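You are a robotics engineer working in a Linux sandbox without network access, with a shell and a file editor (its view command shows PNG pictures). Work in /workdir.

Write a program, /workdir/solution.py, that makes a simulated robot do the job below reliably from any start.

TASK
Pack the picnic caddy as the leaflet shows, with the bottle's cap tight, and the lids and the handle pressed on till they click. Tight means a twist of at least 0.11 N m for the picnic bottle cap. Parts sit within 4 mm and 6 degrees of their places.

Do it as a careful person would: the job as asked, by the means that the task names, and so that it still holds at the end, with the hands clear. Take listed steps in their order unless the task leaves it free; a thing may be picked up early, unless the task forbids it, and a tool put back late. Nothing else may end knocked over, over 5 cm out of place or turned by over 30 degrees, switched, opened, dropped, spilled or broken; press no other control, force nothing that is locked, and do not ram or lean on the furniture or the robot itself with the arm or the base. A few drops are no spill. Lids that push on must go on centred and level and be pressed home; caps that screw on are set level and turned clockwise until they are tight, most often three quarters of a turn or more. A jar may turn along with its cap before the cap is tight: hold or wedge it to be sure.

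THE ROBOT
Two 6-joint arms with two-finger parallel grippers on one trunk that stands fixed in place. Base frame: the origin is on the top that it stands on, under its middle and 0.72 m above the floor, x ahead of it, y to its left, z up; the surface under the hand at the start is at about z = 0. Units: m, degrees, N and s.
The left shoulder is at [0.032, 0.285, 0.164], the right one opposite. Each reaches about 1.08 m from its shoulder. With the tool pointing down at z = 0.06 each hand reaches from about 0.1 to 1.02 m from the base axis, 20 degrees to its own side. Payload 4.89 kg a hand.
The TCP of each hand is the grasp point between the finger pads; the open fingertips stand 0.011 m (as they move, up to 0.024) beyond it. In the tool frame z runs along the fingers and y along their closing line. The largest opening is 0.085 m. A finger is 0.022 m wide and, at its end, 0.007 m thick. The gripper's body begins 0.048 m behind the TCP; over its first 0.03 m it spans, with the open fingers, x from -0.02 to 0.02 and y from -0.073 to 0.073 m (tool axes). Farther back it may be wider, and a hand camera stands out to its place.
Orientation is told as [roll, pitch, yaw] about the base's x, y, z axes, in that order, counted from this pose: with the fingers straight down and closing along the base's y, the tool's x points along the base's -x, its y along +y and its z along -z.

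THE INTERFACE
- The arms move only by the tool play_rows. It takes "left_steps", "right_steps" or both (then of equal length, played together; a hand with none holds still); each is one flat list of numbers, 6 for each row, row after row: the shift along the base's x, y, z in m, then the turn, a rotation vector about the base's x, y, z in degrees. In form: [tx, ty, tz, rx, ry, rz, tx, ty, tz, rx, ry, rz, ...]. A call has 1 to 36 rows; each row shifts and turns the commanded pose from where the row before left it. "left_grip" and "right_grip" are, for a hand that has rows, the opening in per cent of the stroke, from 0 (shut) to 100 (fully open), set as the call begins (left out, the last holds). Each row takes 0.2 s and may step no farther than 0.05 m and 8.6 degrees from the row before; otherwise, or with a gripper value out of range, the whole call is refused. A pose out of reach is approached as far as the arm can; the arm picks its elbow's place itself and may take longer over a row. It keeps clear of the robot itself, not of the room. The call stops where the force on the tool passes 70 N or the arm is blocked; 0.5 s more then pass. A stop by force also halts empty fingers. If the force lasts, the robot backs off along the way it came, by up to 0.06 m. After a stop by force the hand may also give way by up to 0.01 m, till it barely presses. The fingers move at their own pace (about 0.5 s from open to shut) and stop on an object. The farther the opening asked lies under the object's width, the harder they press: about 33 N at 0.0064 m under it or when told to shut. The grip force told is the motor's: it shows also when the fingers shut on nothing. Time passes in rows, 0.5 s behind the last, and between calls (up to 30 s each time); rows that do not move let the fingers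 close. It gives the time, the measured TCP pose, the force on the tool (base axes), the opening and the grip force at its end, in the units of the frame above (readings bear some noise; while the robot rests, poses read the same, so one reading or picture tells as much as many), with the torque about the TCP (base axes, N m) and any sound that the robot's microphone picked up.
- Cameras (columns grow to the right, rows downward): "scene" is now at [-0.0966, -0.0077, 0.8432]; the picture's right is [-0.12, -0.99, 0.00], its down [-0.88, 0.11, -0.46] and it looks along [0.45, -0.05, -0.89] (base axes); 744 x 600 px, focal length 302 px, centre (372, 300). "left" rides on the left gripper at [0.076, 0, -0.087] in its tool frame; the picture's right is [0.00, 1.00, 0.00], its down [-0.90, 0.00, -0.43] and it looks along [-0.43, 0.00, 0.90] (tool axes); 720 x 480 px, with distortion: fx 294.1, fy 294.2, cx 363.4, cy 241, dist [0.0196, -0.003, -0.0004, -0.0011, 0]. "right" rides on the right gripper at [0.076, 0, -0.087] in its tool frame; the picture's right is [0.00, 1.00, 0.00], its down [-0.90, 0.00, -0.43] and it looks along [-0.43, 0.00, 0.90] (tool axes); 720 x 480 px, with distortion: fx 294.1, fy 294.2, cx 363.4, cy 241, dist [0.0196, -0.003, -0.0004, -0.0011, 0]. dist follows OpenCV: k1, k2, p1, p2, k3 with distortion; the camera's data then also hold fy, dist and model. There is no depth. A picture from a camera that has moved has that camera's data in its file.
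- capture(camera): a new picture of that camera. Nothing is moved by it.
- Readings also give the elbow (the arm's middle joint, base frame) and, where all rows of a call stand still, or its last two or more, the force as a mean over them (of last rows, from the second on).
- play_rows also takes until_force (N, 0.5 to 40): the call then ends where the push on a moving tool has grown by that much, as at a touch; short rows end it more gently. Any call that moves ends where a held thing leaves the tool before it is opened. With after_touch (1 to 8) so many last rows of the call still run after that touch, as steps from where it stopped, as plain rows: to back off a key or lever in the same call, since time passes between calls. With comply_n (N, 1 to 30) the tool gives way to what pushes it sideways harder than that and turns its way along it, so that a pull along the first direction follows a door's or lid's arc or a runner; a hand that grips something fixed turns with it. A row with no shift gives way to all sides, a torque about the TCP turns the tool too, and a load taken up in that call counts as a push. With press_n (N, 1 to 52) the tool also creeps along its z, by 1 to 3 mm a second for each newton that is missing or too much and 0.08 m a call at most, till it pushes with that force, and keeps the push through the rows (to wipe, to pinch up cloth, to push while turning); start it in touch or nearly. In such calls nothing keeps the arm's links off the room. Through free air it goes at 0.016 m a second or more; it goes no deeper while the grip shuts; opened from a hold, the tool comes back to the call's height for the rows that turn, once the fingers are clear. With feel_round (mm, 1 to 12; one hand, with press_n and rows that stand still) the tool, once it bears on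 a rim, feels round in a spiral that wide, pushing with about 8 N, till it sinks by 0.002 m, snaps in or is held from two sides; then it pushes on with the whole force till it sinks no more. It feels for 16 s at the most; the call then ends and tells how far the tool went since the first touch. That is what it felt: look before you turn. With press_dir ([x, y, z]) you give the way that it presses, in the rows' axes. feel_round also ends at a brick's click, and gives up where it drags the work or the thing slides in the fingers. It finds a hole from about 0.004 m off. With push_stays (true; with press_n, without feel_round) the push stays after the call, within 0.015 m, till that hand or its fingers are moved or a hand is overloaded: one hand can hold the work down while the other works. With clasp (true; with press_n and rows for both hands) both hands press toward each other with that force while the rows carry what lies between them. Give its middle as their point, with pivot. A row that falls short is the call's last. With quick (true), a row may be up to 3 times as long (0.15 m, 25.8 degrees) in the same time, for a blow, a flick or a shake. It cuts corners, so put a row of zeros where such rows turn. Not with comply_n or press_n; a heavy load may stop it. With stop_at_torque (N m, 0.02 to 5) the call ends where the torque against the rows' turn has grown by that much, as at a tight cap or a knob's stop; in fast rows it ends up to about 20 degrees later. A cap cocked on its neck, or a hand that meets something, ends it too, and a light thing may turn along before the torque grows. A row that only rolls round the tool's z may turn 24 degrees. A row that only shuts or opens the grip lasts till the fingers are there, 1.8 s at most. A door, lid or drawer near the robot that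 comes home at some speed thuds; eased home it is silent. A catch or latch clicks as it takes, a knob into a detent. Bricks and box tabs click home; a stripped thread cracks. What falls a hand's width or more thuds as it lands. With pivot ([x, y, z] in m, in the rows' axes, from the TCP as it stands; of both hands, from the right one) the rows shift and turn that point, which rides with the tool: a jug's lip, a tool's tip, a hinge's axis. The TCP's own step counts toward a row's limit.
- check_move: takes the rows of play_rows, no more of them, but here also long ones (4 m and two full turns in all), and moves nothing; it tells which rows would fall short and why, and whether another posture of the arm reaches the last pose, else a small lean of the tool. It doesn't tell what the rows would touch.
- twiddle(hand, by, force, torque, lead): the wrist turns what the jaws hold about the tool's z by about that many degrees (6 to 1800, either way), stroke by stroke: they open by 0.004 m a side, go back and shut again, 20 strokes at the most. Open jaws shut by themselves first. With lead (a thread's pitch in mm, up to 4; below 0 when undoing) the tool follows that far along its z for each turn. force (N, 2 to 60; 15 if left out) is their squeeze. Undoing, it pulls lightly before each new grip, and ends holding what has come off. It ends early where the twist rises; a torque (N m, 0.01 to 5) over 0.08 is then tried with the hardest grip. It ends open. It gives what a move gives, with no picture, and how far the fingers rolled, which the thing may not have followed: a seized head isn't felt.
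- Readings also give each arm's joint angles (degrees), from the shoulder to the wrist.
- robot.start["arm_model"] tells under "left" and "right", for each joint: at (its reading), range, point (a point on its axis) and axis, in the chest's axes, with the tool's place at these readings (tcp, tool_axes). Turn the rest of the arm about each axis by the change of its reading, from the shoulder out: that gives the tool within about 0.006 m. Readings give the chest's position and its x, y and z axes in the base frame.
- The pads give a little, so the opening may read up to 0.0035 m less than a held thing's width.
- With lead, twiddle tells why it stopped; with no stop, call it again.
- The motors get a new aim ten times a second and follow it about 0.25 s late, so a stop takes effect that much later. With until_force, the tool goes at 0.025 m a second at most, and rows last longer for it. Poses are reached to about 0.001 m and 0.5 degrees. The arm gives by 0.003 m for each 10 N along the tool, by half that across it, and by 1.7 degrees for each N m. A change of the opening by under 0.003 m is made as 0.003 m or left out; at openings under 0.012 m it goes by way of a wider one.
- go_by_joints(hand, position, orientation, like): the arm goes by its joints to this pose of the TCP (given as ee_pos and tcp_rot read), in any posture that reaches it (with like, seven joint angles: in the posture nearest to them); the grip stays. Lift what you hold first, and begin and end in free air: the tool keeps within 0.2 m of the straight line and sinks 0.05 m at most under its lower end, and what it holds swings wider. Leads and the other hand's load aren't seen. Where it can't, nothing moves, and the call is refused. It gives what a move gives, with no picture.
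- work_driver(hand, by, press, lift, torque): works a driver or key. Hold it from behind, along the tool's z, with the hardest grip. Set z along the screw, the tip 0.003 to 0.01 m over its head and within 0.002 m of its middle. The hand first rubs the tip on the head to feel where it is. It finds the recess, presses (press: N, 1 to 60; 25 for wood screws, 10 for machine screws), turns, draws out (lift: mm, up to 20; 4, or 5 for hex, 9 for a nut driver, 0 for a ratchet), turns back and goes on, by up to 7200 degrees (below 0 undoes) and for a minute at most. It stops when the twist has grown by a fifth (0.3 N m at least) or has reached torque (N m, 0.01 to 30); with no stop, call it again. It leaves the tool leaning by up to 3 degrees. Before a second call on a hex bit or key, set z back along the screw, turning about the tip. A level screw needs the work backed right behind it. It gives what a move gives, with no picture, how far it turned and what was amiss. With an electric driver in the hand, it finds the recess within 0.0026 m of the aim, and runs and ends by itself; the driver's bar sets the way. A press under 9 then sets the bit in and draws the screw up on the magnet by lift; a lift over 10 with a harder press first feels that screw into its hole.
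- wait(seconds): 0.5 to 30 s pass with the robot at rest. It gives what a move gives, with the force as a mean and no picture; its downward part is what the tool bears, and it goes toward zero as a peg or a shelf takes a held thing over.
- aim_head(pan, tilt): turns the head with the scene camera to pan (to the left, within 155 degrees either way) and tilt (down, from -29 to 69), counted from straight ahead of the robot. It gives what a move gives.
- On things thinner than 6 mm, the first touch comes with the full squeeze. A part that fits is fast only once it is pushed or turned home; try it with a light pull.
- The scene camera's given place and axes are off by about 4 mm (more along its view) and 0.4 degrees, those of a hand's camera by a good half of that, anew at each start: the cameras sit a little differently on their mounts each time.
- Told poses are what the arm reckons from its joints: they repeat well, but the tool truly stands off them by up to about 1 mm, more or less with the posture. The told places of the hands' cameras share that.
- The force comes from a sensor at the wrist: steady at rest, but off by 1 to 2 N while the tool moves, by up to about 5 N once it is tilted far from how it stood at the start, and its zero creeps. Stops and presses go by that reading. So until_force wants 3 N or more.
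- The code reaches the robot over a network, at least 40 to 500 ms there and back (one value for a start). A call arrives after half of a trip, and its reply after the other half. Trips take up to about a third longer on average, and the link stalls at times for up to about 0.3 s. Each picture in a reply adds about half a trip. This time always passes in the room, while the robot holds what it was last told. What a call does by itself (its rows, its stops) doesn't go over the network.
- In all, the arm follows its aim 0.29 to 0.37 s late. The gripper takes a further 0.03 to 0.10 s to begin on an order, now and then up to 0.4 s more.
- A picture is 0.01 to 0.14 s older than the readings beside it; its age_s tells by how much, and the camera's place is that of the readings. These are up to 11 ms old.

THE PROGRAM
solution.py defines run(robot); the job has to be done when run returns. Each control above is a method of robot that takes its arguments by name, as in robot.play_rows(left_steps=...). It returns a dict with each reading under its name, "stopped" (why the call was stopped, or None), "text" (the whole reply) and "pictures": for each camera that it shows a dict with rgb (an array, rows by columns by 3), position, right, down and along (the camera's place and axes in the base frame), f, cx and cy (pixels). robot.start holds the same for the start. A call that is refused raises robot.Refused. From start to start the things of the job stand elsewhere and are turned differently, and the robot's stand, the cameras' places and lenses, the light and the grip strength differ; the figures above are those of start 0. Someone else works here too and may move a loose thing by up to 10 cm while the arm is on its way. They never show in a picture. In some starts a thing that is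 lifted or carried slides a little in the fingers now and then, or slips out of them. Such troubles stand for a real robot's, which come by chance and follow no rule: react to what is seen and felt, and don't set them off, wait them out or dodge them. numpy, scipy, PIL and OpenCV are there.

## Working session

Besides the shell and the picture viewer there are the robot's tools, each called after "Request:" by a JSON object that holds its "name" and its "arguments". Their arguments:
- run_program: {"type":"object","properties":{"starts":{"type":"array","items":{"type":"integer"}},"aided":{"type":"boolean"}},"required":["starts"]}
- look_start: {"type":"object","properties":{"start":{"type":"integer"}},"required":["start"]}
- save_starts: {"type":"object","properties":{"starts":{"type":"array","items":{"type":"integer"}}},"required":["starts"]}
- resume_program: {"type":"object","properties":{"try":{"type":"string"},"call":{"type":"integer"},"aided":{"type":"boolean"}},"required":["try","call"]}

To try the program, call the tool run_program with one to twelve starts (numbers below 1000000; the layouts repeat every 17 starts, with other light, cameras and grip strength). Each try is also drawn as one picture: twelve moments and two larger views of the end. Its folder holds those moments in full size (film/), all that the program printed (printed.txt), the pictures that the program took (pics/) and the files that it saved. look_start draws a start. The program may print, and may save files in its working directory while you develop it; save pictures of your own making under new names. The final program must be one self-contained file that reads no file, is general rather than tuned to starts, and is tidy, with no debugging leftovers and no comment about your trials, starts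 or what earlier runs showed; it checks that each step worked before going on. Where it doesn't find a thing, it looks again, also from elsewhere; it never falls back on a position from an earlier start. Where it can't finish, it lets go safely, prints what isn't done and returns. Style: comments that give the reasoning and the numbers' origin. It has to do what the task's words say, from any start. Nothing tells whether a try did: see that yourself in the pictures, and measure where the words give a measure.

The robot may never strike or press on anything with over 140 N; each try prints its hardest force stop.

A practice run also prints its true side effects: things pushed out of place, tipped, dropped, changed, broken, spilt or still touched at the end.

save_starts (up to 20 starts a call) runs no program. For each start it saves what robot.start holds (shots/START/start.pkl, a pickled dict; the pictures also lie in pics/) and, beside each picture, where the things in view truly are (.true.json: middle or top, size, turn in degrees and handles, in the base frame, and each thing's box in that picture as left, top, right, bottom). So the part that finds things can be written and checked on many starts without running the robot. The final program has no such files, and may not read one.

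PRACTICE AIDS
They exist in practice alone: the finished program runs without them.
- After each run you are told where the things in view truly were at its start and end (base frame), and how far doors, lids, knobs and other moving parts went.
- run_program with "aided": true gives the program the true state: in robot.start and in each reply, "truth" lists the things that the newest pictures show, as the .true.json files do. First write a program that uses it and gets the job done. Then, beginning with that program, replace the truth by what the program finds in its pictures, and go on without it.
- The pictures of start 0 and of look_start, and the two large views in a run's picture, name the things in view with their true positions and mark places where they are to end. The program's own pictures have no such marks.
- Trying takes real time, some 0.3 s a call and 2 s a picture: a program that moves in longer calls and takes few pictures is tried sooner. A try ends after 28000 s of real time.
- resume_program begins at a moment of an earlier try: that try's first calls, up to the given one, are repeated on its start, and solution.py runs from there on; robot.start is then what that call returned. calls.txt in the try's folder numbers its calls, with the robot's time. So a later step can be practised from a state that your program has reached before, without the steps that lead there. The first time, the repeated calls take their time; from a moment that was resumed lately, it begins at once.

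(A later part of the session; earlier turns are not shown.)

```bash
cd /workdir && cat src/85_handle.py src/90_job.py
```

```text
# ======================================================================================
# Taking a part and setting it down
# ======================================================================================
class Seat:
    """Where a part belongs: its pose in the frame of its host, and how deep it goes in or on."""

    def __init__(self, host, local, depth):
        self.host, self.local, self.depth = host, local, depth
        self.rise = depth + 0.055  # from so high the camera sees half of the mouth past the part

    @property
    def pose(self):
        return self.host.pose @ self.local


class Hold:
    """A part in a hand."""

    def __init__(self, table, plan):
        self.table, self.arms = table, table.arms
        self.hand, self.part, self.grip = plan.hand, plan.part, plan.grip
        self.within = np.linalg.inv(self.arms.tool(self.hand)) @ self.part.pose
        self.taken = self.within  # how it sat when it was taken, or after it last slid
        self.width = self.arms.opening(self.hand)

    def track(self):
        """Lets the part's model follow the tool; the fingers tell whether it is still there."""
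        self.part.pose = self.arms.tool(self.hand) @ self.within
        if self.arms.opening(self.hand) < self.width - 0.003:
            self.table.hold = None
            raise self.table.lose(self.part, "has slipped out of the fingers")

    def move(self, pose, step, **options):
        """Takes the part straight to this pose; a round one keeps its turn."""
        if self.part.is_round:
            pose = frame(pose[:3, 3], rot_z(yaw_of(self.part.pose)))
        self.arms.straight(self.hand, pose @ np.linalg.inv(self.within), step, **options)
        self.track()

    def inspect(self, view):
        """Measures how the part sits in the fingers. Mostly that is as it was taken, within the
        doubts of that moment; a wider search is believed only where it fits clearly better."""
        tool = self.arms.tool(self.hand)
        pads = tool @ frame((tip_reach(self.width) - 0.008) * UP)
        self.part.pose = tool @ self.taken
        near = [2.0, 1.0, 0.3, 0.1, 0.2, 0] if self.part.is_round else [2.0, 1.0, 0.3, 1.5, 1.0, 0.3]
        pose, share, _ = fit(self.part, [view], self.table.things, near, (6, 4, 2, 1.5), pads)
        if self.part.is_round:  # a flat part is seen edge on, which does not tell how far it has slid
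            wide = np.maximum(near, [4, 0, 4, 0, 5, 0])
            slid, slid_share, _ = fit(self.part, [view], self.table.things, wide, (14, 9, 6, 4, 2, 1.5), pads)
            if slid_share > share + 0.2:
                pose = slid
                self.taken = np.linalg.inv(tool) @ pose
        self.part.pose, self.within = pose, np.linalg.inv(tool) @ pose

    def carry(self, seat):
        """Carries the part to over its seat, with the wrist turned to where there is most room."""
        spins = np.arange(0, 360, 10) if self.part.is_round else [0]
        tools = np.array([seat.pose @ frame(axes=rot_z(spin)) @ np.linalg.inv(self.within) for spin in spins])
        others = [thing for thing in self.table.things if thing is not self.part]
        strain = pose_strain(self.hand, others, self.arms.capsules(self.hand), tools,
                             [(0, self.grip.release), (seat.rise, self.grip.width)])
        over, home = (solve_joints(self.hand, [shifted(tool, rise * UP) for tool in tools])[0] for rise in (seat.rise, 0))
        costs = smoothed(strain) + abs(over - self.arms.joints(self.hand)).max(1) / 900
        if not any(self.table.go(self.hand, over[i], home[i]) for i in np.argsort(costs)[:12] if np.isfinite(costs[i])):
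            raise Setback(f"there is no way to carry the {self.part.kind} to its place")

    def aim(self, seat):
        """Brings the part square over its seat. Both are measured by the same camera, so that what
        it and the arm are off by drops out: the part from high up, where nothing hides its foot,
        and the caddy until two looks in a row agree."""
        view = self.arms.look(self.hand)
        self.inspect(view)
        if seat.host is self.table.caddy:
            self.table.see_caddy(view)
        else:
            self.table.see_again(view, seat.host)
        for _ in range(4):
            before = seat.pose
            self.move(shifted(before, (seat.depth + 0.015) * UP), 0.006, until_force=8)
            self.table.see_caddy(self.arms.look(self.hand))
            if np.linalg.norm((seat.pose - before)[:2, 3]) < 0.0015:
                return
        raise Setback("the caddy does not keep still")

    def short(self, seat):
        """How far the part is from being home, if it has not slid in the fingers."""
        return (self.part.pose - seat.pose)[2, 3]

    def insert(self, seat):
        """Lowers the part into its seat until it bears."""
        for attempt in range(4):
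            self.aim(seat)
            self.move(shifted(seat.pose, (seat.depth + 0.006) * UP), 0.003, until_force=8)
            self.move(shifted(seat.pose, -0.008 * UP), 0.002, until_force=4)
            log('   short',(self.part.pose - seat.pose)[:3, 3]*1000); tr(self.arms,self.hand,self.part.kind,seat.host.kind)
            if self.short(seat) > max(seat.depth - 0.006, 0.4 * seat.depth):
                # Its foot stands on the rim, which tells how far it has slid in the fingers.
                slide = frame(self.arms.tool(self.hand)[2, :3] * (seat.depth - self.short(seat)))
                self.taken, self.within = slide @ self.taken, slide @ self.within
                self.track()
            if attempt and self.short(seat) > 0.4 * seat.depth:  # sight has failed twice, so feel for it
                self.arms.press(self.hand, 10, np.zeros((3, 6)), feel_round=3)
                self.track()
                log('   short',(self.part.pose - seat.pose)[:3, 3]*1000); tr(self.arms,self.hand,self.part.kind,seat.host.kind)
            if self.short(seat) < 0.4 * seat.depth:
                return
            self.lift(seat.rise - self.short(seat))
        raise Setback(f"the {self.part.kind} does not go into its place")

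    def lift(self, height):
        self.arms.straight(self.hand, shifted(self.arms.tool(self.hand), height * UP), 0.008)
        self.track()

    def let_go(self):
        self.arms.set_opening(self.hand, self.grip.release)
        self.table.hold = None
        self.arms.straight(self.hand, shifted(self.arms.tool(self.hand), HOVER * UP))


def come_over(table, plans, rise):
    """Carries out the best of the plans that has paths as far as just over its part, and gives it
    with the tool's pose at the part set right by what the camera shows from there."""
    arms = table.arms
    for plan in plans[:24]:
        part, hand = plan.part, plan.hand
        if find_paths(plan, table.things, {side: arms.joints(side) for side in HANDS}, rise):
            arms.follow(table.sweep(OTHER[hand]), plan.park)
            arms.set_opening(hand, STROKE)
            log('   plan', hand, 'lean', plan.grip.lean, 'cost', round(plan.cost, 2))
            if arms.allows(hand, np.vstack([plan.approach, plan.onward[0]]), plan.onward):
                break
    else:
        return None
    arms.follow(table.sweep(hand), plan.approach)
    tool_on_part = np.linalg.inv(part.pose) @ plan.pick
    for look in range(5):  # two looks in a row have to agree, since someone may be moving the part
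        before = part.middle
        table.see_again(arms.look(hand), part)
        plan.pick = part.pose @ tool_on_part
        if look and np.linalg.norm(part.middle - before) < 0.0015:
            return plan
        arms.straight(hand, shifted(plan.pick, (HOVER - 0.015) * UP), 0.008)
    raise Setback(f"the {part.kind} does not keep still")


def close_on(table, plan):
    """Goes down from over the part and grips it."""
    arms, hand, grip = table.arms, plan.hand, plan.grip
    if arms.straight(hand, plan.pick, 0.005, grip.approach, until_force=6):
        raise table.lose(plan.part, "is not as it seemed: the fingers met something")
    arms.set_opening(hand, max(grip.width - 0.008, 0))  # 6.4 mm under the width gives the full squeeze
    if not -0.0035 < arms.opening(hand) - grip.width < 0.002:
        raise table.lose(plan.part, "was not between the fingers")
    return Hold(table, plan)


def take(table, parts, seat):
    """Takes whichever of the parts is easiest to bring to the seat, if any can be."""
    plans = [plan for part in parts for plan in transfer_plans(table.things, part, seat.pose, seat.rise)]
    plan = come_over(table, sorted(plans, key=lambda plan: plan.cost), seat.rise)
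    if plan is not None:
        table.hold = close_on(table, plan)
        table.hold.lift(HOVER)
    return table.hold


# ======================================================================================
# The job
# ======================================================================================
CLICKING = LIDS + ("handle",)
PUSHES = (15, 25, 35, 45, 52)  # N: push fits are told to take 5 to 45, and the robot gives up to 52
TIGHT = 0.17  # N m: half as much again as the task asks, for what the sensor may be off by


def seat_for(table, kind):
    packed = {part.kind: part for part in table.packed}
    if kind == "cap":  # it meets the thread 12 mm below the bottle's mouth
        return Seat(packed["bottle"], frame(0.154 * UP), 0.012)
    if kind in LIDS:
        tub = packed[kind.replace("lid", "tub")]
        return Seat(tub, frame((tub.height - 0.010) * UP), 0.010)
    if kind in packed:  # the second beaker's shoulder comes to rest on the first one's rim
        return Seat(packed[kind], frame(0.037 * UP), 0.031)
    x, y = (WELLS.get(kind) or SLOTS[kind])[:2]
    return Seat(table.caddy, frame([x * MM, y * MM, WELL_FLOOR]), CADDY_TOP - WELL_FLOOR)


def push_till_click(arms, hand, clicks, forces):
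    """Pushes down harder and harder until more than so many clicks have been heard."""
    for force in forces:
        if arms.clicks > clicks or arms.press(hand, force, np.zeros((6, 6))):
            break
    return arms.clicks > clicks


def pack(table, kind):
    """Puts a part of this kind in its place."""
    arms, seat = table.arms, seat_for(table, kind)
    hold = table.hold or take(table, [part for part in table.loose if part.kind == kind], seat)
    if hold is None:
        raise Setback(f"there is no way to take the {kind}")
    part = hold.part
    hold.carry(seat)
    clicks = arms.clicks
    hold.insert(seat)
    # While it is held, it stays level. More than 35 N would make it slide in the fingers.
    if kind in CLICKING and push_till_click(arms, hold.hand, clicks, PUSHES[:3]):
        table.fast.add(part)
    tr(arms,hold.hand,kind)
    table.put(part, frame(seat.pose[:3, 3], rot_z(yaw_of(part.pose))))
    hold.let_go()
    table.see_again(arms.look(hold.hand), part)


def reach_packed(table, part):
    """Brings a hand over a packed part, as plumb as there is room for."""
    plan = come_over(table, transfer_plans(table.things, part, part.pose, HOVER), HOVER)
    if plan is None:
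        raise Setback(f"there is no way to reach the {part.kind}")
    return plan


def press_home(table, part):
    """Presses on the middle of a part with the shut fingertips."""
    arms, hand = table.arms, reach_packed(table, part).hand
    axes, clicks = arms.tool(hand)[:3, :3], arms.clicks
    touch = frame(apply(part.pose, part.height * UP) - tip_reach(0) * axes[:, 2], axes)
    arms.straight(hand, shifted(touch, 0.025 * UP), 0.008, 0.0)
    arms.straight(hand, shifted(touch, -0.003 * UP), 0.002, until_force=4)
    clicked = push_till_click(arms, hand, clicks, PUSHES)
    arms.straight(hand, shifted(touch, HOVER * UP))
    if not clicked:
        raise Setback(f"the {part.kind} does not click")
    table.fast.add(part)


def free_rolls(table, hand, part):
    """The range of the last joint, round its present angle, over which the hand has room."""
    now = table.arms.joints(hand)
    rolls = np.arange(JOINT_LOW[5] + 6, JOINT_HIGH[5] - 5, 5.0)
    others = [thing for thing in table.things if thing is not part]
    sweep = Sweep(hand, others, table.arms.capsules(hand), table.arms.opening(hand))
    blocked = rolls[sweep.slack([np.r_[now[:5], roll] for roll in rolls]).min(1) < 0.004]
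    return max([rolls[0], *(blocked[blocked < now[5]] + 5)]), min([rolls[-1], *(blocked[blocked > now[5]] - 5)])


def tighten(table, cap):
    arms = table.arms
    plan = come_over(table, transfer_plans(table.things, cap, cap.pose, HOVER, GRIPS["cap"][3:4]), HOVER)
    if plan is None:
        raise Setback("there is no way to reach the cap")
    hand, grip, turned = plan.hand, plan.grip, 0.0
    close_on(table, plan)
    while turned < 1800:
        low, high = free_rolls(table, hand, cap)
        log('   rolls',low,high,arms.joints(hand)[5])
        while arms.joints(hand)[5] < high - 10:
            start = arms.joints(hand)[5]
            count = int(min((high - start) / 6, 35))
            stopped = arms.press(hand, 20 if turned < 900 else 40, [[0, 0, 0, 0, 0, -6]] * count + [[0] * 6], stop_at_torque=TIGHT)
            turned += arms.joints(hand)[5] - start
            if stopped:
                log('   cap turned',turned,'sank',(plan.pick-arms.tool(hand))[2,3]*1000,stopped, arms.readings[hand+'_ft_torque']); tr(arms,hand,'cap','bottle')
                arms.set_opening(hand, grip.release)
                arms.straight(hand, shifted(arms.tool(hand), HOVER * UP))
                table.put(cap, shifted(cap.pose, -0.006 * UP))
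                table.fast.add(cap)
                table.see_again(arms.look(hand), cap)
                return
        tool = arms.tool(hand)
        arms.set_opening(hand, grip.release)
        arms.straight(hand, shifted(tool, 0.003 * UP))
        back = arms.joints(hand)[5] - low
        count = int(back / 20) + 1
        arms.rows(hand, [[0, 0, 0, 0, 0, back / count]] * count + [[0] * 6])
        arms.straight(hand, tool @ frame(axes=rot_z(-back)))
        arms.set_opening(hand, grip.width - 0.008)
    raise Setback("the cap does not get tight")


def steps_left(table):
    """What the leaflet still asks for, in its order, as (words, function, argument)."""
    packed, steps = list(table.packed), []
    for kind in PARTS:
        part = next((part for part in packed if part.kind == kind), None)
        if part is None:
            steps.append((f"pack the {kind}", pack, kind))
        else:
            packed.remove(part)
        if kind == "cap" and part not in table.fast:
            steps.append(("tighten the cap", tighten, part))
        if kind in CLICKING and part not in table.fast:
            steps.append((f"press the {kind} home", press_home, part))
    return steps


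def recover(table):
    arms = table.arms
    for hand in HANDS:
        if arms.tool(hand)[2, 3] < 0.3:
            if table.hold is None or table.hold.hand != hand:
                arms.set_opening(hand, min(arms.opening(hand) + 0.012, STROKE))
            arms.straight(hand, shifted(arms.tool(hand), HOVER * UP))
    if table.hold:
        table.hold.track()
    table.find_lost()


def run(robot):
    table = Table(Arms(robot))
    load_state(table) if RESUME else table.first_survey()
    setbacks, upset = collections.Counter(), False
    while (steps := steps_left(table)) and setbacks[len(steps)] < 4:
        words, step, argument = steps[0]
        log('==',words); SPY.tag=getattr(argument,'kind',argument)
        try:
            if upset:
                recover(table)
            dump_state(table,len(steps))
            upset = False
            step(table, argument)
        except Setback as setback:
            print(f"Setback: {setback}."); log('SETBACK',setback)
            setbacks[len(steps)] += 1
            upset = True
    for hand in HANDS:
        table.park(hand)
    print("Not done: " + ", ".join(words for words, _, _ in steps) + "." if steps else "The caddy is packed.")
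```

```bash
cd /workdir && cat src/50_see.py src/60_find.py
```

```text
# ======================================================================================
# Pictures
# ======================================================================================
class Camera:
    """What is learnt about one hand's camera: its true seat on the mount and its colour cast."""

    def __init__(self):
        self.seat = np.eye(4)
        self.greys = []

    def balanced(self, rgb):
        """The picture scaled so that the grey table reads 1 in every channel."""
        sample = rgb[::6, ::6].reshape(-1, 3) + 1.0
        grey = sample[(sample.min(1) > 45) & (sample.max(1) < 1.35 * sample.min(1))]
        level = np.median(grey if len(grey) > 200 else sample, axis=0)
        if len(grey) > 200 or not self.greys:
            self.greys.append(level / level.mean())
        return (rgb / (np.median(self.greys, axis=0) * level.mean())).astype(np.float32)


# Colours as ranges of log(red / green) and log(green / blue), wide enough for shade and gloss.
COLOURS = {"green": ((-0.7, -0.04), (0.16, 2.5)), "orange": ((0.34, 2.5), (0.1, 2.5)),
           "yellow": ((0.05, 0.42), (0.45, 2.5)), "cream": ((0.0, 0.24), (0.045, 0.3)),
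           "olive": ((-0.5, 0.02), (0.14, 2.5)),
           "steel": ((-0.09, 0.07), (-0.1, 0.06)), "paper": ((-0.03, 0.14), (-0.04, 0.14))}
COLOUR_OF = {"caddy": "orange", "handle": "orange", "spoon": "yellow", "cap": "cream", "beaker": "cream",
             "leaflet": "paper", "fork": "olive", **dict.fromkeys(TUBS, "steel"),
             **dict.fromkeys(("bottle", "gift box") + LIDS, "green")}


class View:
    """A hand camera's picture, with all that is needed to lay a model over it."""

    def __init__(self, camera, picture, tool, opening, capsules):
        self.camera, self.lens = camera, picture
        axes = np.stack([picture["right"], picture["down"], picture["along"]], 1)
        self.told = frame(picture["position"], Rotation.from_matrix(axes).as_matrix())
        self.rgb = camera.balanced(picture["rgb"])
        self.size = np.array(self.rgb.shape[1::-1])
        self.cache = {}
        self.free_depth = self.paint_robot(tool, opening, capsules)

    @property
    def pose(self):
        return self.told @ self.camera.seat

    def project(self, points, pose=None):
        """Pixels and depths of points in the base frame (OpenCV's lens model)."""
        pose = self.pose if pose is None else pose
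        x, y, depth = np.moveaxis((points - pose[:3, 3]) @ pose[:3, :3], -1, 0)
        x, y = x / np.maximum(depth, 0.01), y / np.maximum(depth, 0.01)
        k1, k2, p1, p2, _ = self.lens["dist"]
        r2 = np.minimum(x * x + y * y, 3.0)  # far outside the picture the polynomial would fold back
        scale = 1 + r2 * (k1 + k2 * r2)
        column = self.lens["f"] * (x * scale + 2 * p1 * x * y + p2 * (r2 + 2 * x * x)) + self.lens["cx"]
        row = self.lens["fy"] * (y * scale + 2 * p2 * x * y + p1 * (r2 + 2 * y * y)) + self.lens["cy"]
        return np.stack([column, row], -1), depth

    def paint_robot(self, tool, opening, capsules):
        """For each pixel, how far the camera sees before the robot itself is in the way."""
        free = np.full(self.rgb.shape[:2], 9.0, np.float32)
        balls = [(*self.project(middle), radius) for ends, radius in capsules
                 for middle in np.linspace(*ends, int(np.linalg.norm(ends[1] - ends[0]) / 0.03) + 2)]
        for pixel, depth, radius in sorted(balls, key=lambda ball: -ball[1]):
            if depth > 0.1 and abs(pixel).max() < 1500:
                cv2.circle(free, pixel.astype(int), int(1.1 * self.lens["f"] * radius / depth), depth, -1)
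        pads, rest = gripper_boxes(opening)
        for box in pads + rest[:2] + [((-0.02, 0.02), (-0.075, 0.075), (-0.06, -0.048))]:
            corners = apply(tool, list(itertools.product(*box)))
            hull = cv2.convexHull(self.project(corners)[0].astype(np.int32))
            cv2.fillConvexPoly(free, hull, 0)
            cv2.polylines(free, [hull], True, 0, 7)  # a few pixels for what the boxes are off by
        free[:4], free[-4:], free[:, :4], free[:, -4:] = 0, 0, 0, 0
        return free

    def without(self, things):
        """This view with the known things blanked out, so that they cannot pass for others."""
        view = copy.copy(self)
        view.free_depth = self.free_depth.copy()
        for thing in things:
            for solid in thing.shape if thing.kind in COLOUR_OF else ():
                pixels, depths = self.project(apply(thing.pose, solid.skin()))
                if (depths > 0.03).any():
                    hull = cv2.convexHull(pixels[depths > 0.03].astype(np.int32))
                    cv2.fillConvexPoly(view.free_depth, hull, 0)
                    cv2.polylines(view.free_depth, [hull], True, 0, 5)
        return view

    def at(self, image, pixels):
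        column, row = np.moveaxis(np.clip(pixels + 0.5, 0, self.size - 1).astype(int), -1, 0)
        return image[row, column]

    def shows(self, pixels, depths):
        return (depths > 0.03) & (depths < self.at(self.free_depth, pixels))

    def coloured(self, kind, spread=0):
        """Where the picture has this kind of thing's colour within spread pixels, from 0 to 1."""
        key = COLOUR_OF[kind], spread
        if key not in self.cache:
            log = np.log(cv2.GaussianBlur(self.rgb, (0, 0), 1.0) + 0.04)  # the offset calms dark grain
            mask = cv2.inRange(-np.diff(log, axis=2), *np.array(COLOURS[key[0]]).T)
            mask = cv2.dilate(cv2.GaussianBlur(mask, (0, 0), 1.0), np.ones((2 * spread + 1,) * 2))
            self.cache[key] = (mask / 255).astype(np.float16)
        return self.cache[key]

    def edges(self, blur):
        """The edges' direction within about blur pixels, as the cosine and sine of twice the
        normal's angle. Their length saturates, so that a faint rim counts like a bold one."""
        if blur not in self.cache:
            smooth = cv2.GaussianBlur(self.rgb, (0, 0), 0.7)
            across, down = (cv2.Sobel(smooth, -1, *order, scale=1 / 8) for order in ((1, 0), (0, 1)))
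            xx, yy, xy = (cv2.GaussianBlur((a * b).mean(2), (0, 0), blur)
                          for a, b in ((across, across), (down, down), (across, down)))
            grain = 3 * np.median(xx + yy) + 1e-4
            self.cache[blur] = (np.dstack([xx - yy, 2 * xy]) / (xx + yy + grain)[..., None]).astype(np.float16)
        return self.cache[blur]


# ======================================================================================
# Laying a thing's outline over the pictures
# ======================================================================================
def ring_edge(middle, radius, cap, count, hollow=False):
    """Rows (point, tangent, the normals of the two faces that meet) along a round edge."""
    angles = 2 * np.pi * (np.arange(count) + 0.5) / count
    out = np.stack([np.cos(angles), np.sin(angles), 0 * angles], 1)
    return np.stack([middle + radius * out, np.cross(UP, out), cap + 0 * out, -out if hollow else out], 1)


def straight_edge(start, end, first, second):
    """The same along a straight edge; its corners are left out."""
    length = np.linalg.norm(end - start)
    count = int(np.clip(length / 0.005, min(length / 0.0015, 3), 14))
    points = start + (end - start) * (np.arange(count)[:, None] + 0.7) / (count + 0.4)
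    return np.stack([points, *(unit(v) + 0 * points for v in (end - start, first, second))], 1)


def square_edges(solid, middle=(0, 0, 0), hollow=False):
    """The edges of a square solid: up its corners and round its two ends. Of a hole, its mouth."""
    signs = np.array([[1, 1], [-1, 1], [-1, -1], [1, -1]])
    corners = middle + solid.offset + np.array([np.c_[signs * (x, y), np.full(4, z)]
                                                for x, y, z in zip(solid.half_x, solid.half_y, solid.z)])
    following = np.roll(corners, -1, axis=1)
    faces = np.cross(following[:-1] - corners[:-1], corners[1:] - corners[:-1]) * (-1 if hollow else 1)
    edges = [straight_edge(corners[-1, i], following[-1, i], UP, faces[-1, i]) for i in range(4)]
    if not hollow:
        edges += [straight_edge(corners[0, i], following[0, i], -UP, faces[0, i]) for i in range(4)]
        edges += [straight_edge(corners[level, i], corners[level + 1, i], faces[level, i - 1], faces[level, i])
                  for level in range(len(faces)) for i in range(4)]
    return edges


# Inner radii of the open rims: without them a fit takes a rim's inner edge for its outer one.
RIM_INSIDE = {"beaker": 0.0243, "bottle": 0.0135, "small tub": 0.0197, "medium tub": 0.0227, "large tub": 0.0257}


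@functools.cache
def sharp_edges(kind):
    edges = []
    for solid in SHAPES[kind]:
        if solid.is_round:
            edges += [ring_edge(solid.z[0] * UP, solid.half_x[0], -UP, 20)]
            if solid is SHAPES[kind][-1]:
                edges += [ring_edge(solid.z[-1] * UP, solid.half_x[-1], UP, 48)]
        elif isinstance(solid, Solid):
            edges += square_edges(solid)
    if kind in RIM_INSIDE:
        edges += [ring_edge(SHAPES[kind][-1].z[-1] * UP, RIM_INSIDE[kind], UP, 32, hollow=True)]
    if kind == "caddy":
        for x, y, radius in WELLS.values():
            edges += [ring_edge([x * MM, y * MM, CADDY_TOP], radius * MM, UP, 32, hollow=True)]
        for x, y, half_x, half_y in SLOTS.values():
            edges += square_edges(block(half_x, half_y, -1, 0), [x * MM, y * MM, CADDY_TOP], hollow=True)
    return np.concatenate(edges)


def outline(kind, eyes, step=1):
    """A thing's edges as seen from eyes (N x 3, in its own frame): points, tangents, directions
    into the thing (N x S x 3 each) and whether each faces the eye."""
    point, tangent, first, second = sharp_edges(kind)[::step].transpose(1, 0, 2)
    sight = eyes[:, None] - point
    faces = np.array([(sight * first).sum(-1), (sight * second).sum(-1)]) > 0
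    # The edges of a flat part lie too close together to be told apart, but for its contour.
    facing = faces[0] ^ faces[1] if kind in FLAT else faces[0] | faces[1]
    pieces = [(point + 0 * sight, tangent + 0 * sight, -first - second + 0 * sight, facing)]
    for solid in SHAPES[kind]:  # round sides have their edges where the line of sight grazes them
        if isinstance(solid, Loop):
            line, tangent = (np.tile(values[::step], (2, 1)) for values in (solid.line, solid.tangents))
            across = np.cross(tangent, unit(eyes[:, None] - line)) * np.repeat([1, -1], len(line) // 2)[:, None]
            out = unit(across)
            pieces.append((line + solid.radius * out, tangent + 0 * out, -out, np.linalg.norm(across, axis=-1) > 0.3))
        elif solid.is_round:
            count = max(int(np.ptp(solid.z) / 0.007 / step), 1)
            z = np.tile(solid.z[0] + np.ptp(solid.z) * (np.arange(count) + 0.5) / count, 2)
            radius = np.interp(z, solid.z, solid.half_x)
            slope = (np.interp(z + 1e-5, solid.z, solid.half_x) - radius) / 1e-5
            cosine = (radius + slope * (eyes[:, 2:] - z)) / np.maximum(np.hypot(eyes[:, :1], eyes[:, 1:2]), 1e-6)
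            angle = np.arctan2(eyes[:, 1:2], eyes[:, :1]) + np.repeat([1, -1], count) * np.arccos(cosine.clip(-1, 1))
            out = np.stack([np.cos(angle), np.sin(angle), 0 * angle], -1)
            pieces.append((radius[:, None] * out + z[:, None] * UP, slope[:, None] * out + UP, -out, abs(cosine) < 0.9))
    return [np.concatenate(part, axis=1) for part in zip(*pieces)]


def drawn(view, kind, poses, step=1):
    """The outline of a thing at each of the poses in a view: its points in the thing's frame,
    their pixels, the outward normals in the picture and whether each can show."""
    eyes = ((view.pose[:3, 3] - poses[:, :3, 3])[:, None] @ poses[:, :3, :3])[:, 0]
    points, tangents, inward, facing = outline(kind, eyes, step)
    pixels, depths = view.project(carried(poses, points))
    along = unit(view.project(carried(poses, points + 1e-4 * tangents))[0] - pixels)
    # Seen from the eye, the thing lies on this side of its edge.
    side = np.sign((np.cross(points - eyes[:, None], tangents) * inward).sum(-1))
    normals = side[..., None] * np.stack([along[..., 1], -along[..., 0]], -1)
    return points, pixels, normals, facing & view.shows(pixels, depths)


def rough_scores(kind, poses, views, blur, step):
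    """For many poses, the share of the outline that has an edge nearby and the colour within."""
    hits, counts = np.zeros(len(poses)), np.zeros(len(poses))
    for view in views:
        pixels, depths = view.project(carried(poses, [[0, 0, SHAPES[kind][-1].z[-1] / 2]])[:, 0])
        framed = np.flatnonzero((depths > 0.05) & (depths < 0.75) & (abs(pixels / view.size - 0.5) < 0.6).all(1))
        for batch in np.array_split(framed, len(framed) // 3000 + 1):
            _, pixels, normals, seen = drawn(view, kind, poses[batch], step)
            x, y = np.moveaxis(normals, -1, 0)
            edge = view.at(view.edges(blur), pixels)
            match = (edge[..., 0] * (x * x - y * y) + edge[..., 1] * 2 * x * y).clip(-0.3, 1)
            hits[batch] += (seen * match * view.at(view.coloured(kind, blur), pixels - blur * normals)).sum(1)
            counts[batch] += seen.sum(1)
    return hits / (counts + 40 / step)  # the added count keeps a glimpse from scoring high


def hidden(points, eye, things):
    """Whether the line of sight to each point passes through one of the things."""
    reach = np.r_[0.003, 0.006, np.arange(0.01, 0.1, 0.005), np.arange(0.1, 0.4, 0.01)]
    sight = eye - points
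    rays = points[:, None] + np.minimum(reach, np.linalg.norm(sight, axis=1)[:, None])[..., None] * unit(sight)[:, None]
    return np.any([(thing.distance(rays, 0.0) < -0.0006).any(1) for thing in things], axis=0)


def find_edges(view, kind, pixels, normals, reach):
    """Looks along each normal, up to reach pixels, for an edge with the thing's colour within.
    Gives how far out it lies and how sure it is (0 to 1)."""
    offsets = np.arange(-reach - 1, reach + 1.1, 0.5)
    line = pixels[:, None] + offsets[:, None] * normals[:, None]
    beside = normals[:, None, ::-1] * [1, -1]
    profile = np.mean([cv2.remap(view.rgb, (line + side * beside).astype(np.float32), None, cv2.INTER_CUBIC)
                       for side in (-1, 0, 1)], axis=0)
    slope = np.sqrt(((profile[:, 2:] - profile[:, :-2]) ** 2).mean(2))
    before, here, after = slope[:, :-2], slope[:, 1:-1], slope[:, 2:]
    offsets = offsets[2:-2]
    colour, beyond = (view.at(view.coloured(kind), line[:, 2:-2] + side * normals[:, None]) for side in (-1.5, 1.5))
    if kind in FLAT:  # its other side is within reach too; there the colour lies beyond the edge
        colour = colour * (colour >= beyond)
    # A step of 5 % of the table's brightness in one pixel stands well clear of the grain.
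    sure = (here >= before) & (here > after)
    sure = sure * here ** 2 / (here ** 2 + 0.035 ** 2) * np.minimum(0.15 + 1.5 * colour, 1)
    best = (sure * here ** 0.3 * np.exp(-0.5 * (offsets / reach) ** 2)).argmax(1)
    before, here, after, sure = (values[np.arange(len(best)), best] for values in (before, here, after, sure))
    return offsets[best] + 0.25 * ((after - before) / np.maximum(2 * here - before - after, 1e-9)).clip(-1, 1), sure


def nudge(change):
    """A small change of pose from shifts in mm and turns in degrees."""
    return frame(change[:3] * MM, Rotation.from_rotvec(change[3:], degrees=True).as_matrix())


SEAT_DOUBT = np.array([2.5, 2.5, 2.5, 0.3, 0.3, 0.3])  # mm and degrees, as the task tells


def fit(thing, views, things, doubt, reaches=(4, 2, 1.5), basis=None, calibrate=False):
    """The pose, near the thing's own, at which its outline lies best on the edges in the views.
    Doubt tells how far it may be off (mm, degrees) along and about the axes of the basis, its own
    by default. With calibrate, the seat of the views' camera is fitted too. Also gives the share
    of the visible outline that then lies on an edge, and the number of visible points."""
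    basis = thing.pose if basis is None else basis
    within = np.linalg.inv(basis) @ thing.pose
    doubt = np.r_[doubt, SEAT_DOUBT * calibrate]
    free = np.flatnonzero(doubt)
    change = np.zeros(12)
    others = [other for other in things if other is not thing]

    def pose_of(change):
        return basis @ nudge(change[:6]) @ within

    def misses(change):
        pose, seat = pose_of(change), nudge(change[6:])
        return np.concatenate([((view.project(apply(pose, points), view.pose @ seat)[0] - found) * normals).sum(1)
                               for view, points, normals, found, _ in matches])

    for reach in reaches:
        pose, matches = pose_of(change), []
        for view in views:
            points, _, normals, seen = (part[0] for part in drawn(view, thing.kind, pose[None]))
            if seen.sum() >= 4:
                seen[seen] = ~hidden(apply(pose, points[seen]), view.pose[:3, 3], others + [Thing(thing.kind, pose)])
            if seen.sum() >= 4:
                pixels = view.project(apply(pose, points[seen]), view.pose @ nudge(change[6:]))[0]
                offsets, sure = find_edges(view, thing.kind, pixels, normals[seen], reach)
                matches.append((view, points[seen], normals[seen], pixels + offsets[:, None] * normals[seen], sure))
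        if not matches:
            return thing.pose, 0.0, 0
        sure = np.concatenate([match[-1] for match in matches])
        miss = misses(change)
        slopes = np.stack([(misses(change + 0.01 * np.eye(12)[i]) - miss) / 0.01 for i in free], 1)
        step = np.zeros(len(free))
        for scale in np.geomspace(reach, reach / 4, 5):  # stray edges lose their weight by and by
            weights = sure / (1 + ((miss + slopes @ step) / scale) ** 2) ** 2
            prior = doubt[free] ** -2.0
            step = -np.linalg.solve(slopes.T * weights @ slopes + np.diag(prior),
                                    slopes.T * weights @ miss + prior * change[free])
        change[free] += step
    share = (sure * np.exp(-0.5 * (misses(change) / 0.8) ** 2)).mean()
    if calibrate:
        views[0].camera.seat = views[0].camera.seat @ nudge(change[6:])
    return pose_of(change), share, len(sure)


# ======================================================================================
# Finding things on the table
# ======================================================================================
TABLE = np.array([[-0.1, -0.9], [0.85, 0.9]])  # corners of what the arms can reach and see
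RACK_FLOOR = 0.005  # flat parts stand so high in their racks


def resting_pose(kind, lying):
    """The pose of a thing that stands or lies with its middle over the origin."""
    thing = Thing(kind, np.eye(4))
    if not lying:
        return frame(RACK_FLOOR * UP * (kind in FLAT))
    axes = rot_y(90) @ rot_z(90)
    return frame(-(thing.skin @ axes[2]).min() * UP - thing.height / 2 * axes[:, 2], axes)


def placed(rest, spots):
    """The resting pose at each of the spots (x, y, yaw)."""
    poses = np.tile(np.eye(4), (len(spots), 1, 1))
    poses[:, :3, :3] = Rotation.from_euler("z", spots[:, 2:], degrees=True).as_matrix()
    poses[:, :2, 3] = spots[:, :2]
    return poses @ rest


def rack_of(part):
    return Thing("rack", frame(part.pose[:3, 3] * [1, 1, 0], rot_z(yaw_of(part.pose))))


def settle(thing, views, things, reaches=(4, 2, 1.5)):
    """Fits a thing that rests on the table or, with some play, in its rack."""
    lying = lean_of(thing.pose) > 45
    if thing.kind in FLAT and not lying:
        # A single view is that of the hand about to take it, edge on: it tells nothing sideways.
        sideways = 6.0 if len(views) > 1 else 0.0
        return fit(thing, views, things + [rack_of(thing)], [sideways, 4, 0, 1.5, sideways / 8, 3], reaches)
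    turn = 0.0 if thing.is_round and not lying else 6.0
    return fit(thing, views, things, [6, 6, 0, 0, 0, turn], reaches, frame(thing.middle))


def candidates(kind, lying, views, things, region):
    """Where in the region a thing of this kind may rest, as (score, thing), from a coarse grid
    of spots, a finer one round the best of these and a fit at the best of those."""
    rest = resting_pose(kind, lying)
    model = Thing(kind, rest)
    step = np.clip(model.bound / 9, 0.007, 0.02)
    grid = np.stack(np.meshgrid(*(np.arange(low, high, step) for low, high in region.T)), -1).reshape(-1, 2)
    middles = np.c_[grid, np.full(len(grid), model.middle[2])]
    votes, seen = np.zeros(len(grid)), np.zeros(len(grid))
    for view in views:
        pixels, depths = view.project(middles)
        shows = view.shows(pixels, depths) & (depths < 0.75)
        votes += shows * view.at(view.coloured(kind, 4), pixels)
        seen += shows
    free = np.all([thing.distance(middles) > 0.008 for thing in things if thing.kind != "rack"] + [seen > 0], axis=0)
    grid = grid[free & (votes > 0.55 * seen)]
    if len(grid) == 0:
        return []
    turning = lying or not model.is_round
    extent = np.linalg.norm(apply(rest, model.skin)[:, :2], axis=1).max()
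    turn = min(np.degrees(step / extent), 20) if turning else 360.0
    # Of a part that looks the same from behind, the side toward the robot is taken as its front.
    yaws = np.arange(-180, 180 if lying or kind == "caddy" else 0, turn)
    spots = np.array([(x, y, yaw) for x, y in grid for yaw in yaws])
    blur = 3 if step < 0.012 else 6
    spots = spots[np.argsort(-rough_scores(kind, placed(rest, spots), views, blur, 4))[:120]]
    around = np.array(list(itertools.product((-1, 0, 1), (-1, 0, 1), (-1, 0, 1) if turning else (0,))))
    spots = (spots[:, None] + around * [step, step, turn] / 3).reshape(-1, 3)
    scores = rough_scores(kind, placed(rest, spots), views, blur // 2 + 1, 2)
    found = []
    while len(found) < 5 and scores.max() > 0.15:
        best = spots[scores.argmax()]
        thing = Thing(kind, placed(rest, best[None])[0])
        thing.pose, share, count = settle(thing, views, things, reaches=(blur + 2, 3, 2, 1.5))
        found.append((share * count / (count + 0.5 * len(sharp_edges(kind))), thing))
        scores[(np.linalg.norm(spots[:, :2] - best[:2], axis=1) < 0.02) & (abs(wrap(spots[:, 2] - best[2])) < 90)] = 0
    return found


def overlap(first, second):
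    points = np.vstack([apply(first.pose, first.skin), first.middle])
    return second.distance(points).min() < -0.003 or first.distance(second.middle[None]).min() < 0


# Things that can be taken for one another compete; the boldest come first and explain away
# edges that would mislead the search for the faint steel tubs.
RIVALS = [("caddy",), ("gift box",), ("leaflet",), ("bottle",), ("handle",), ("spoon",), ("fork",),
          ("beaker", "cap"), LIDS, TUBS]
LEAST_SCORE = 0.3


def search(wanted, views, things, lying=False, region=TABLE):
    """Looks for things of the wanted kinds (a list, with repeats) and gives those it finds."""
    wanted, found = list(wanted), []
    for kinds in RIVALS:
        if not set(kinds) & set(wanted):
            continue
        rest = [view.without(things + found) for view in views]
        offers = [offer for kind in kinds if kind in wanted
                  for offer in candidates(kind, lying, rest, things + found, region)]
        if DEBUG: DEBUG(offers)
        for score, thing in sorted(offers, key=lambda offer: -offer[0]):
            solid = [other for other in things + found if other.kind != "rack"]
            if score > LEAST_SCORE and thing.kind in wanted and not any(overlap(thing, other) for other in solid):
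                wanted.remove(thing.kind)
                found.append(thing)
    return found
DEBUG=None
```

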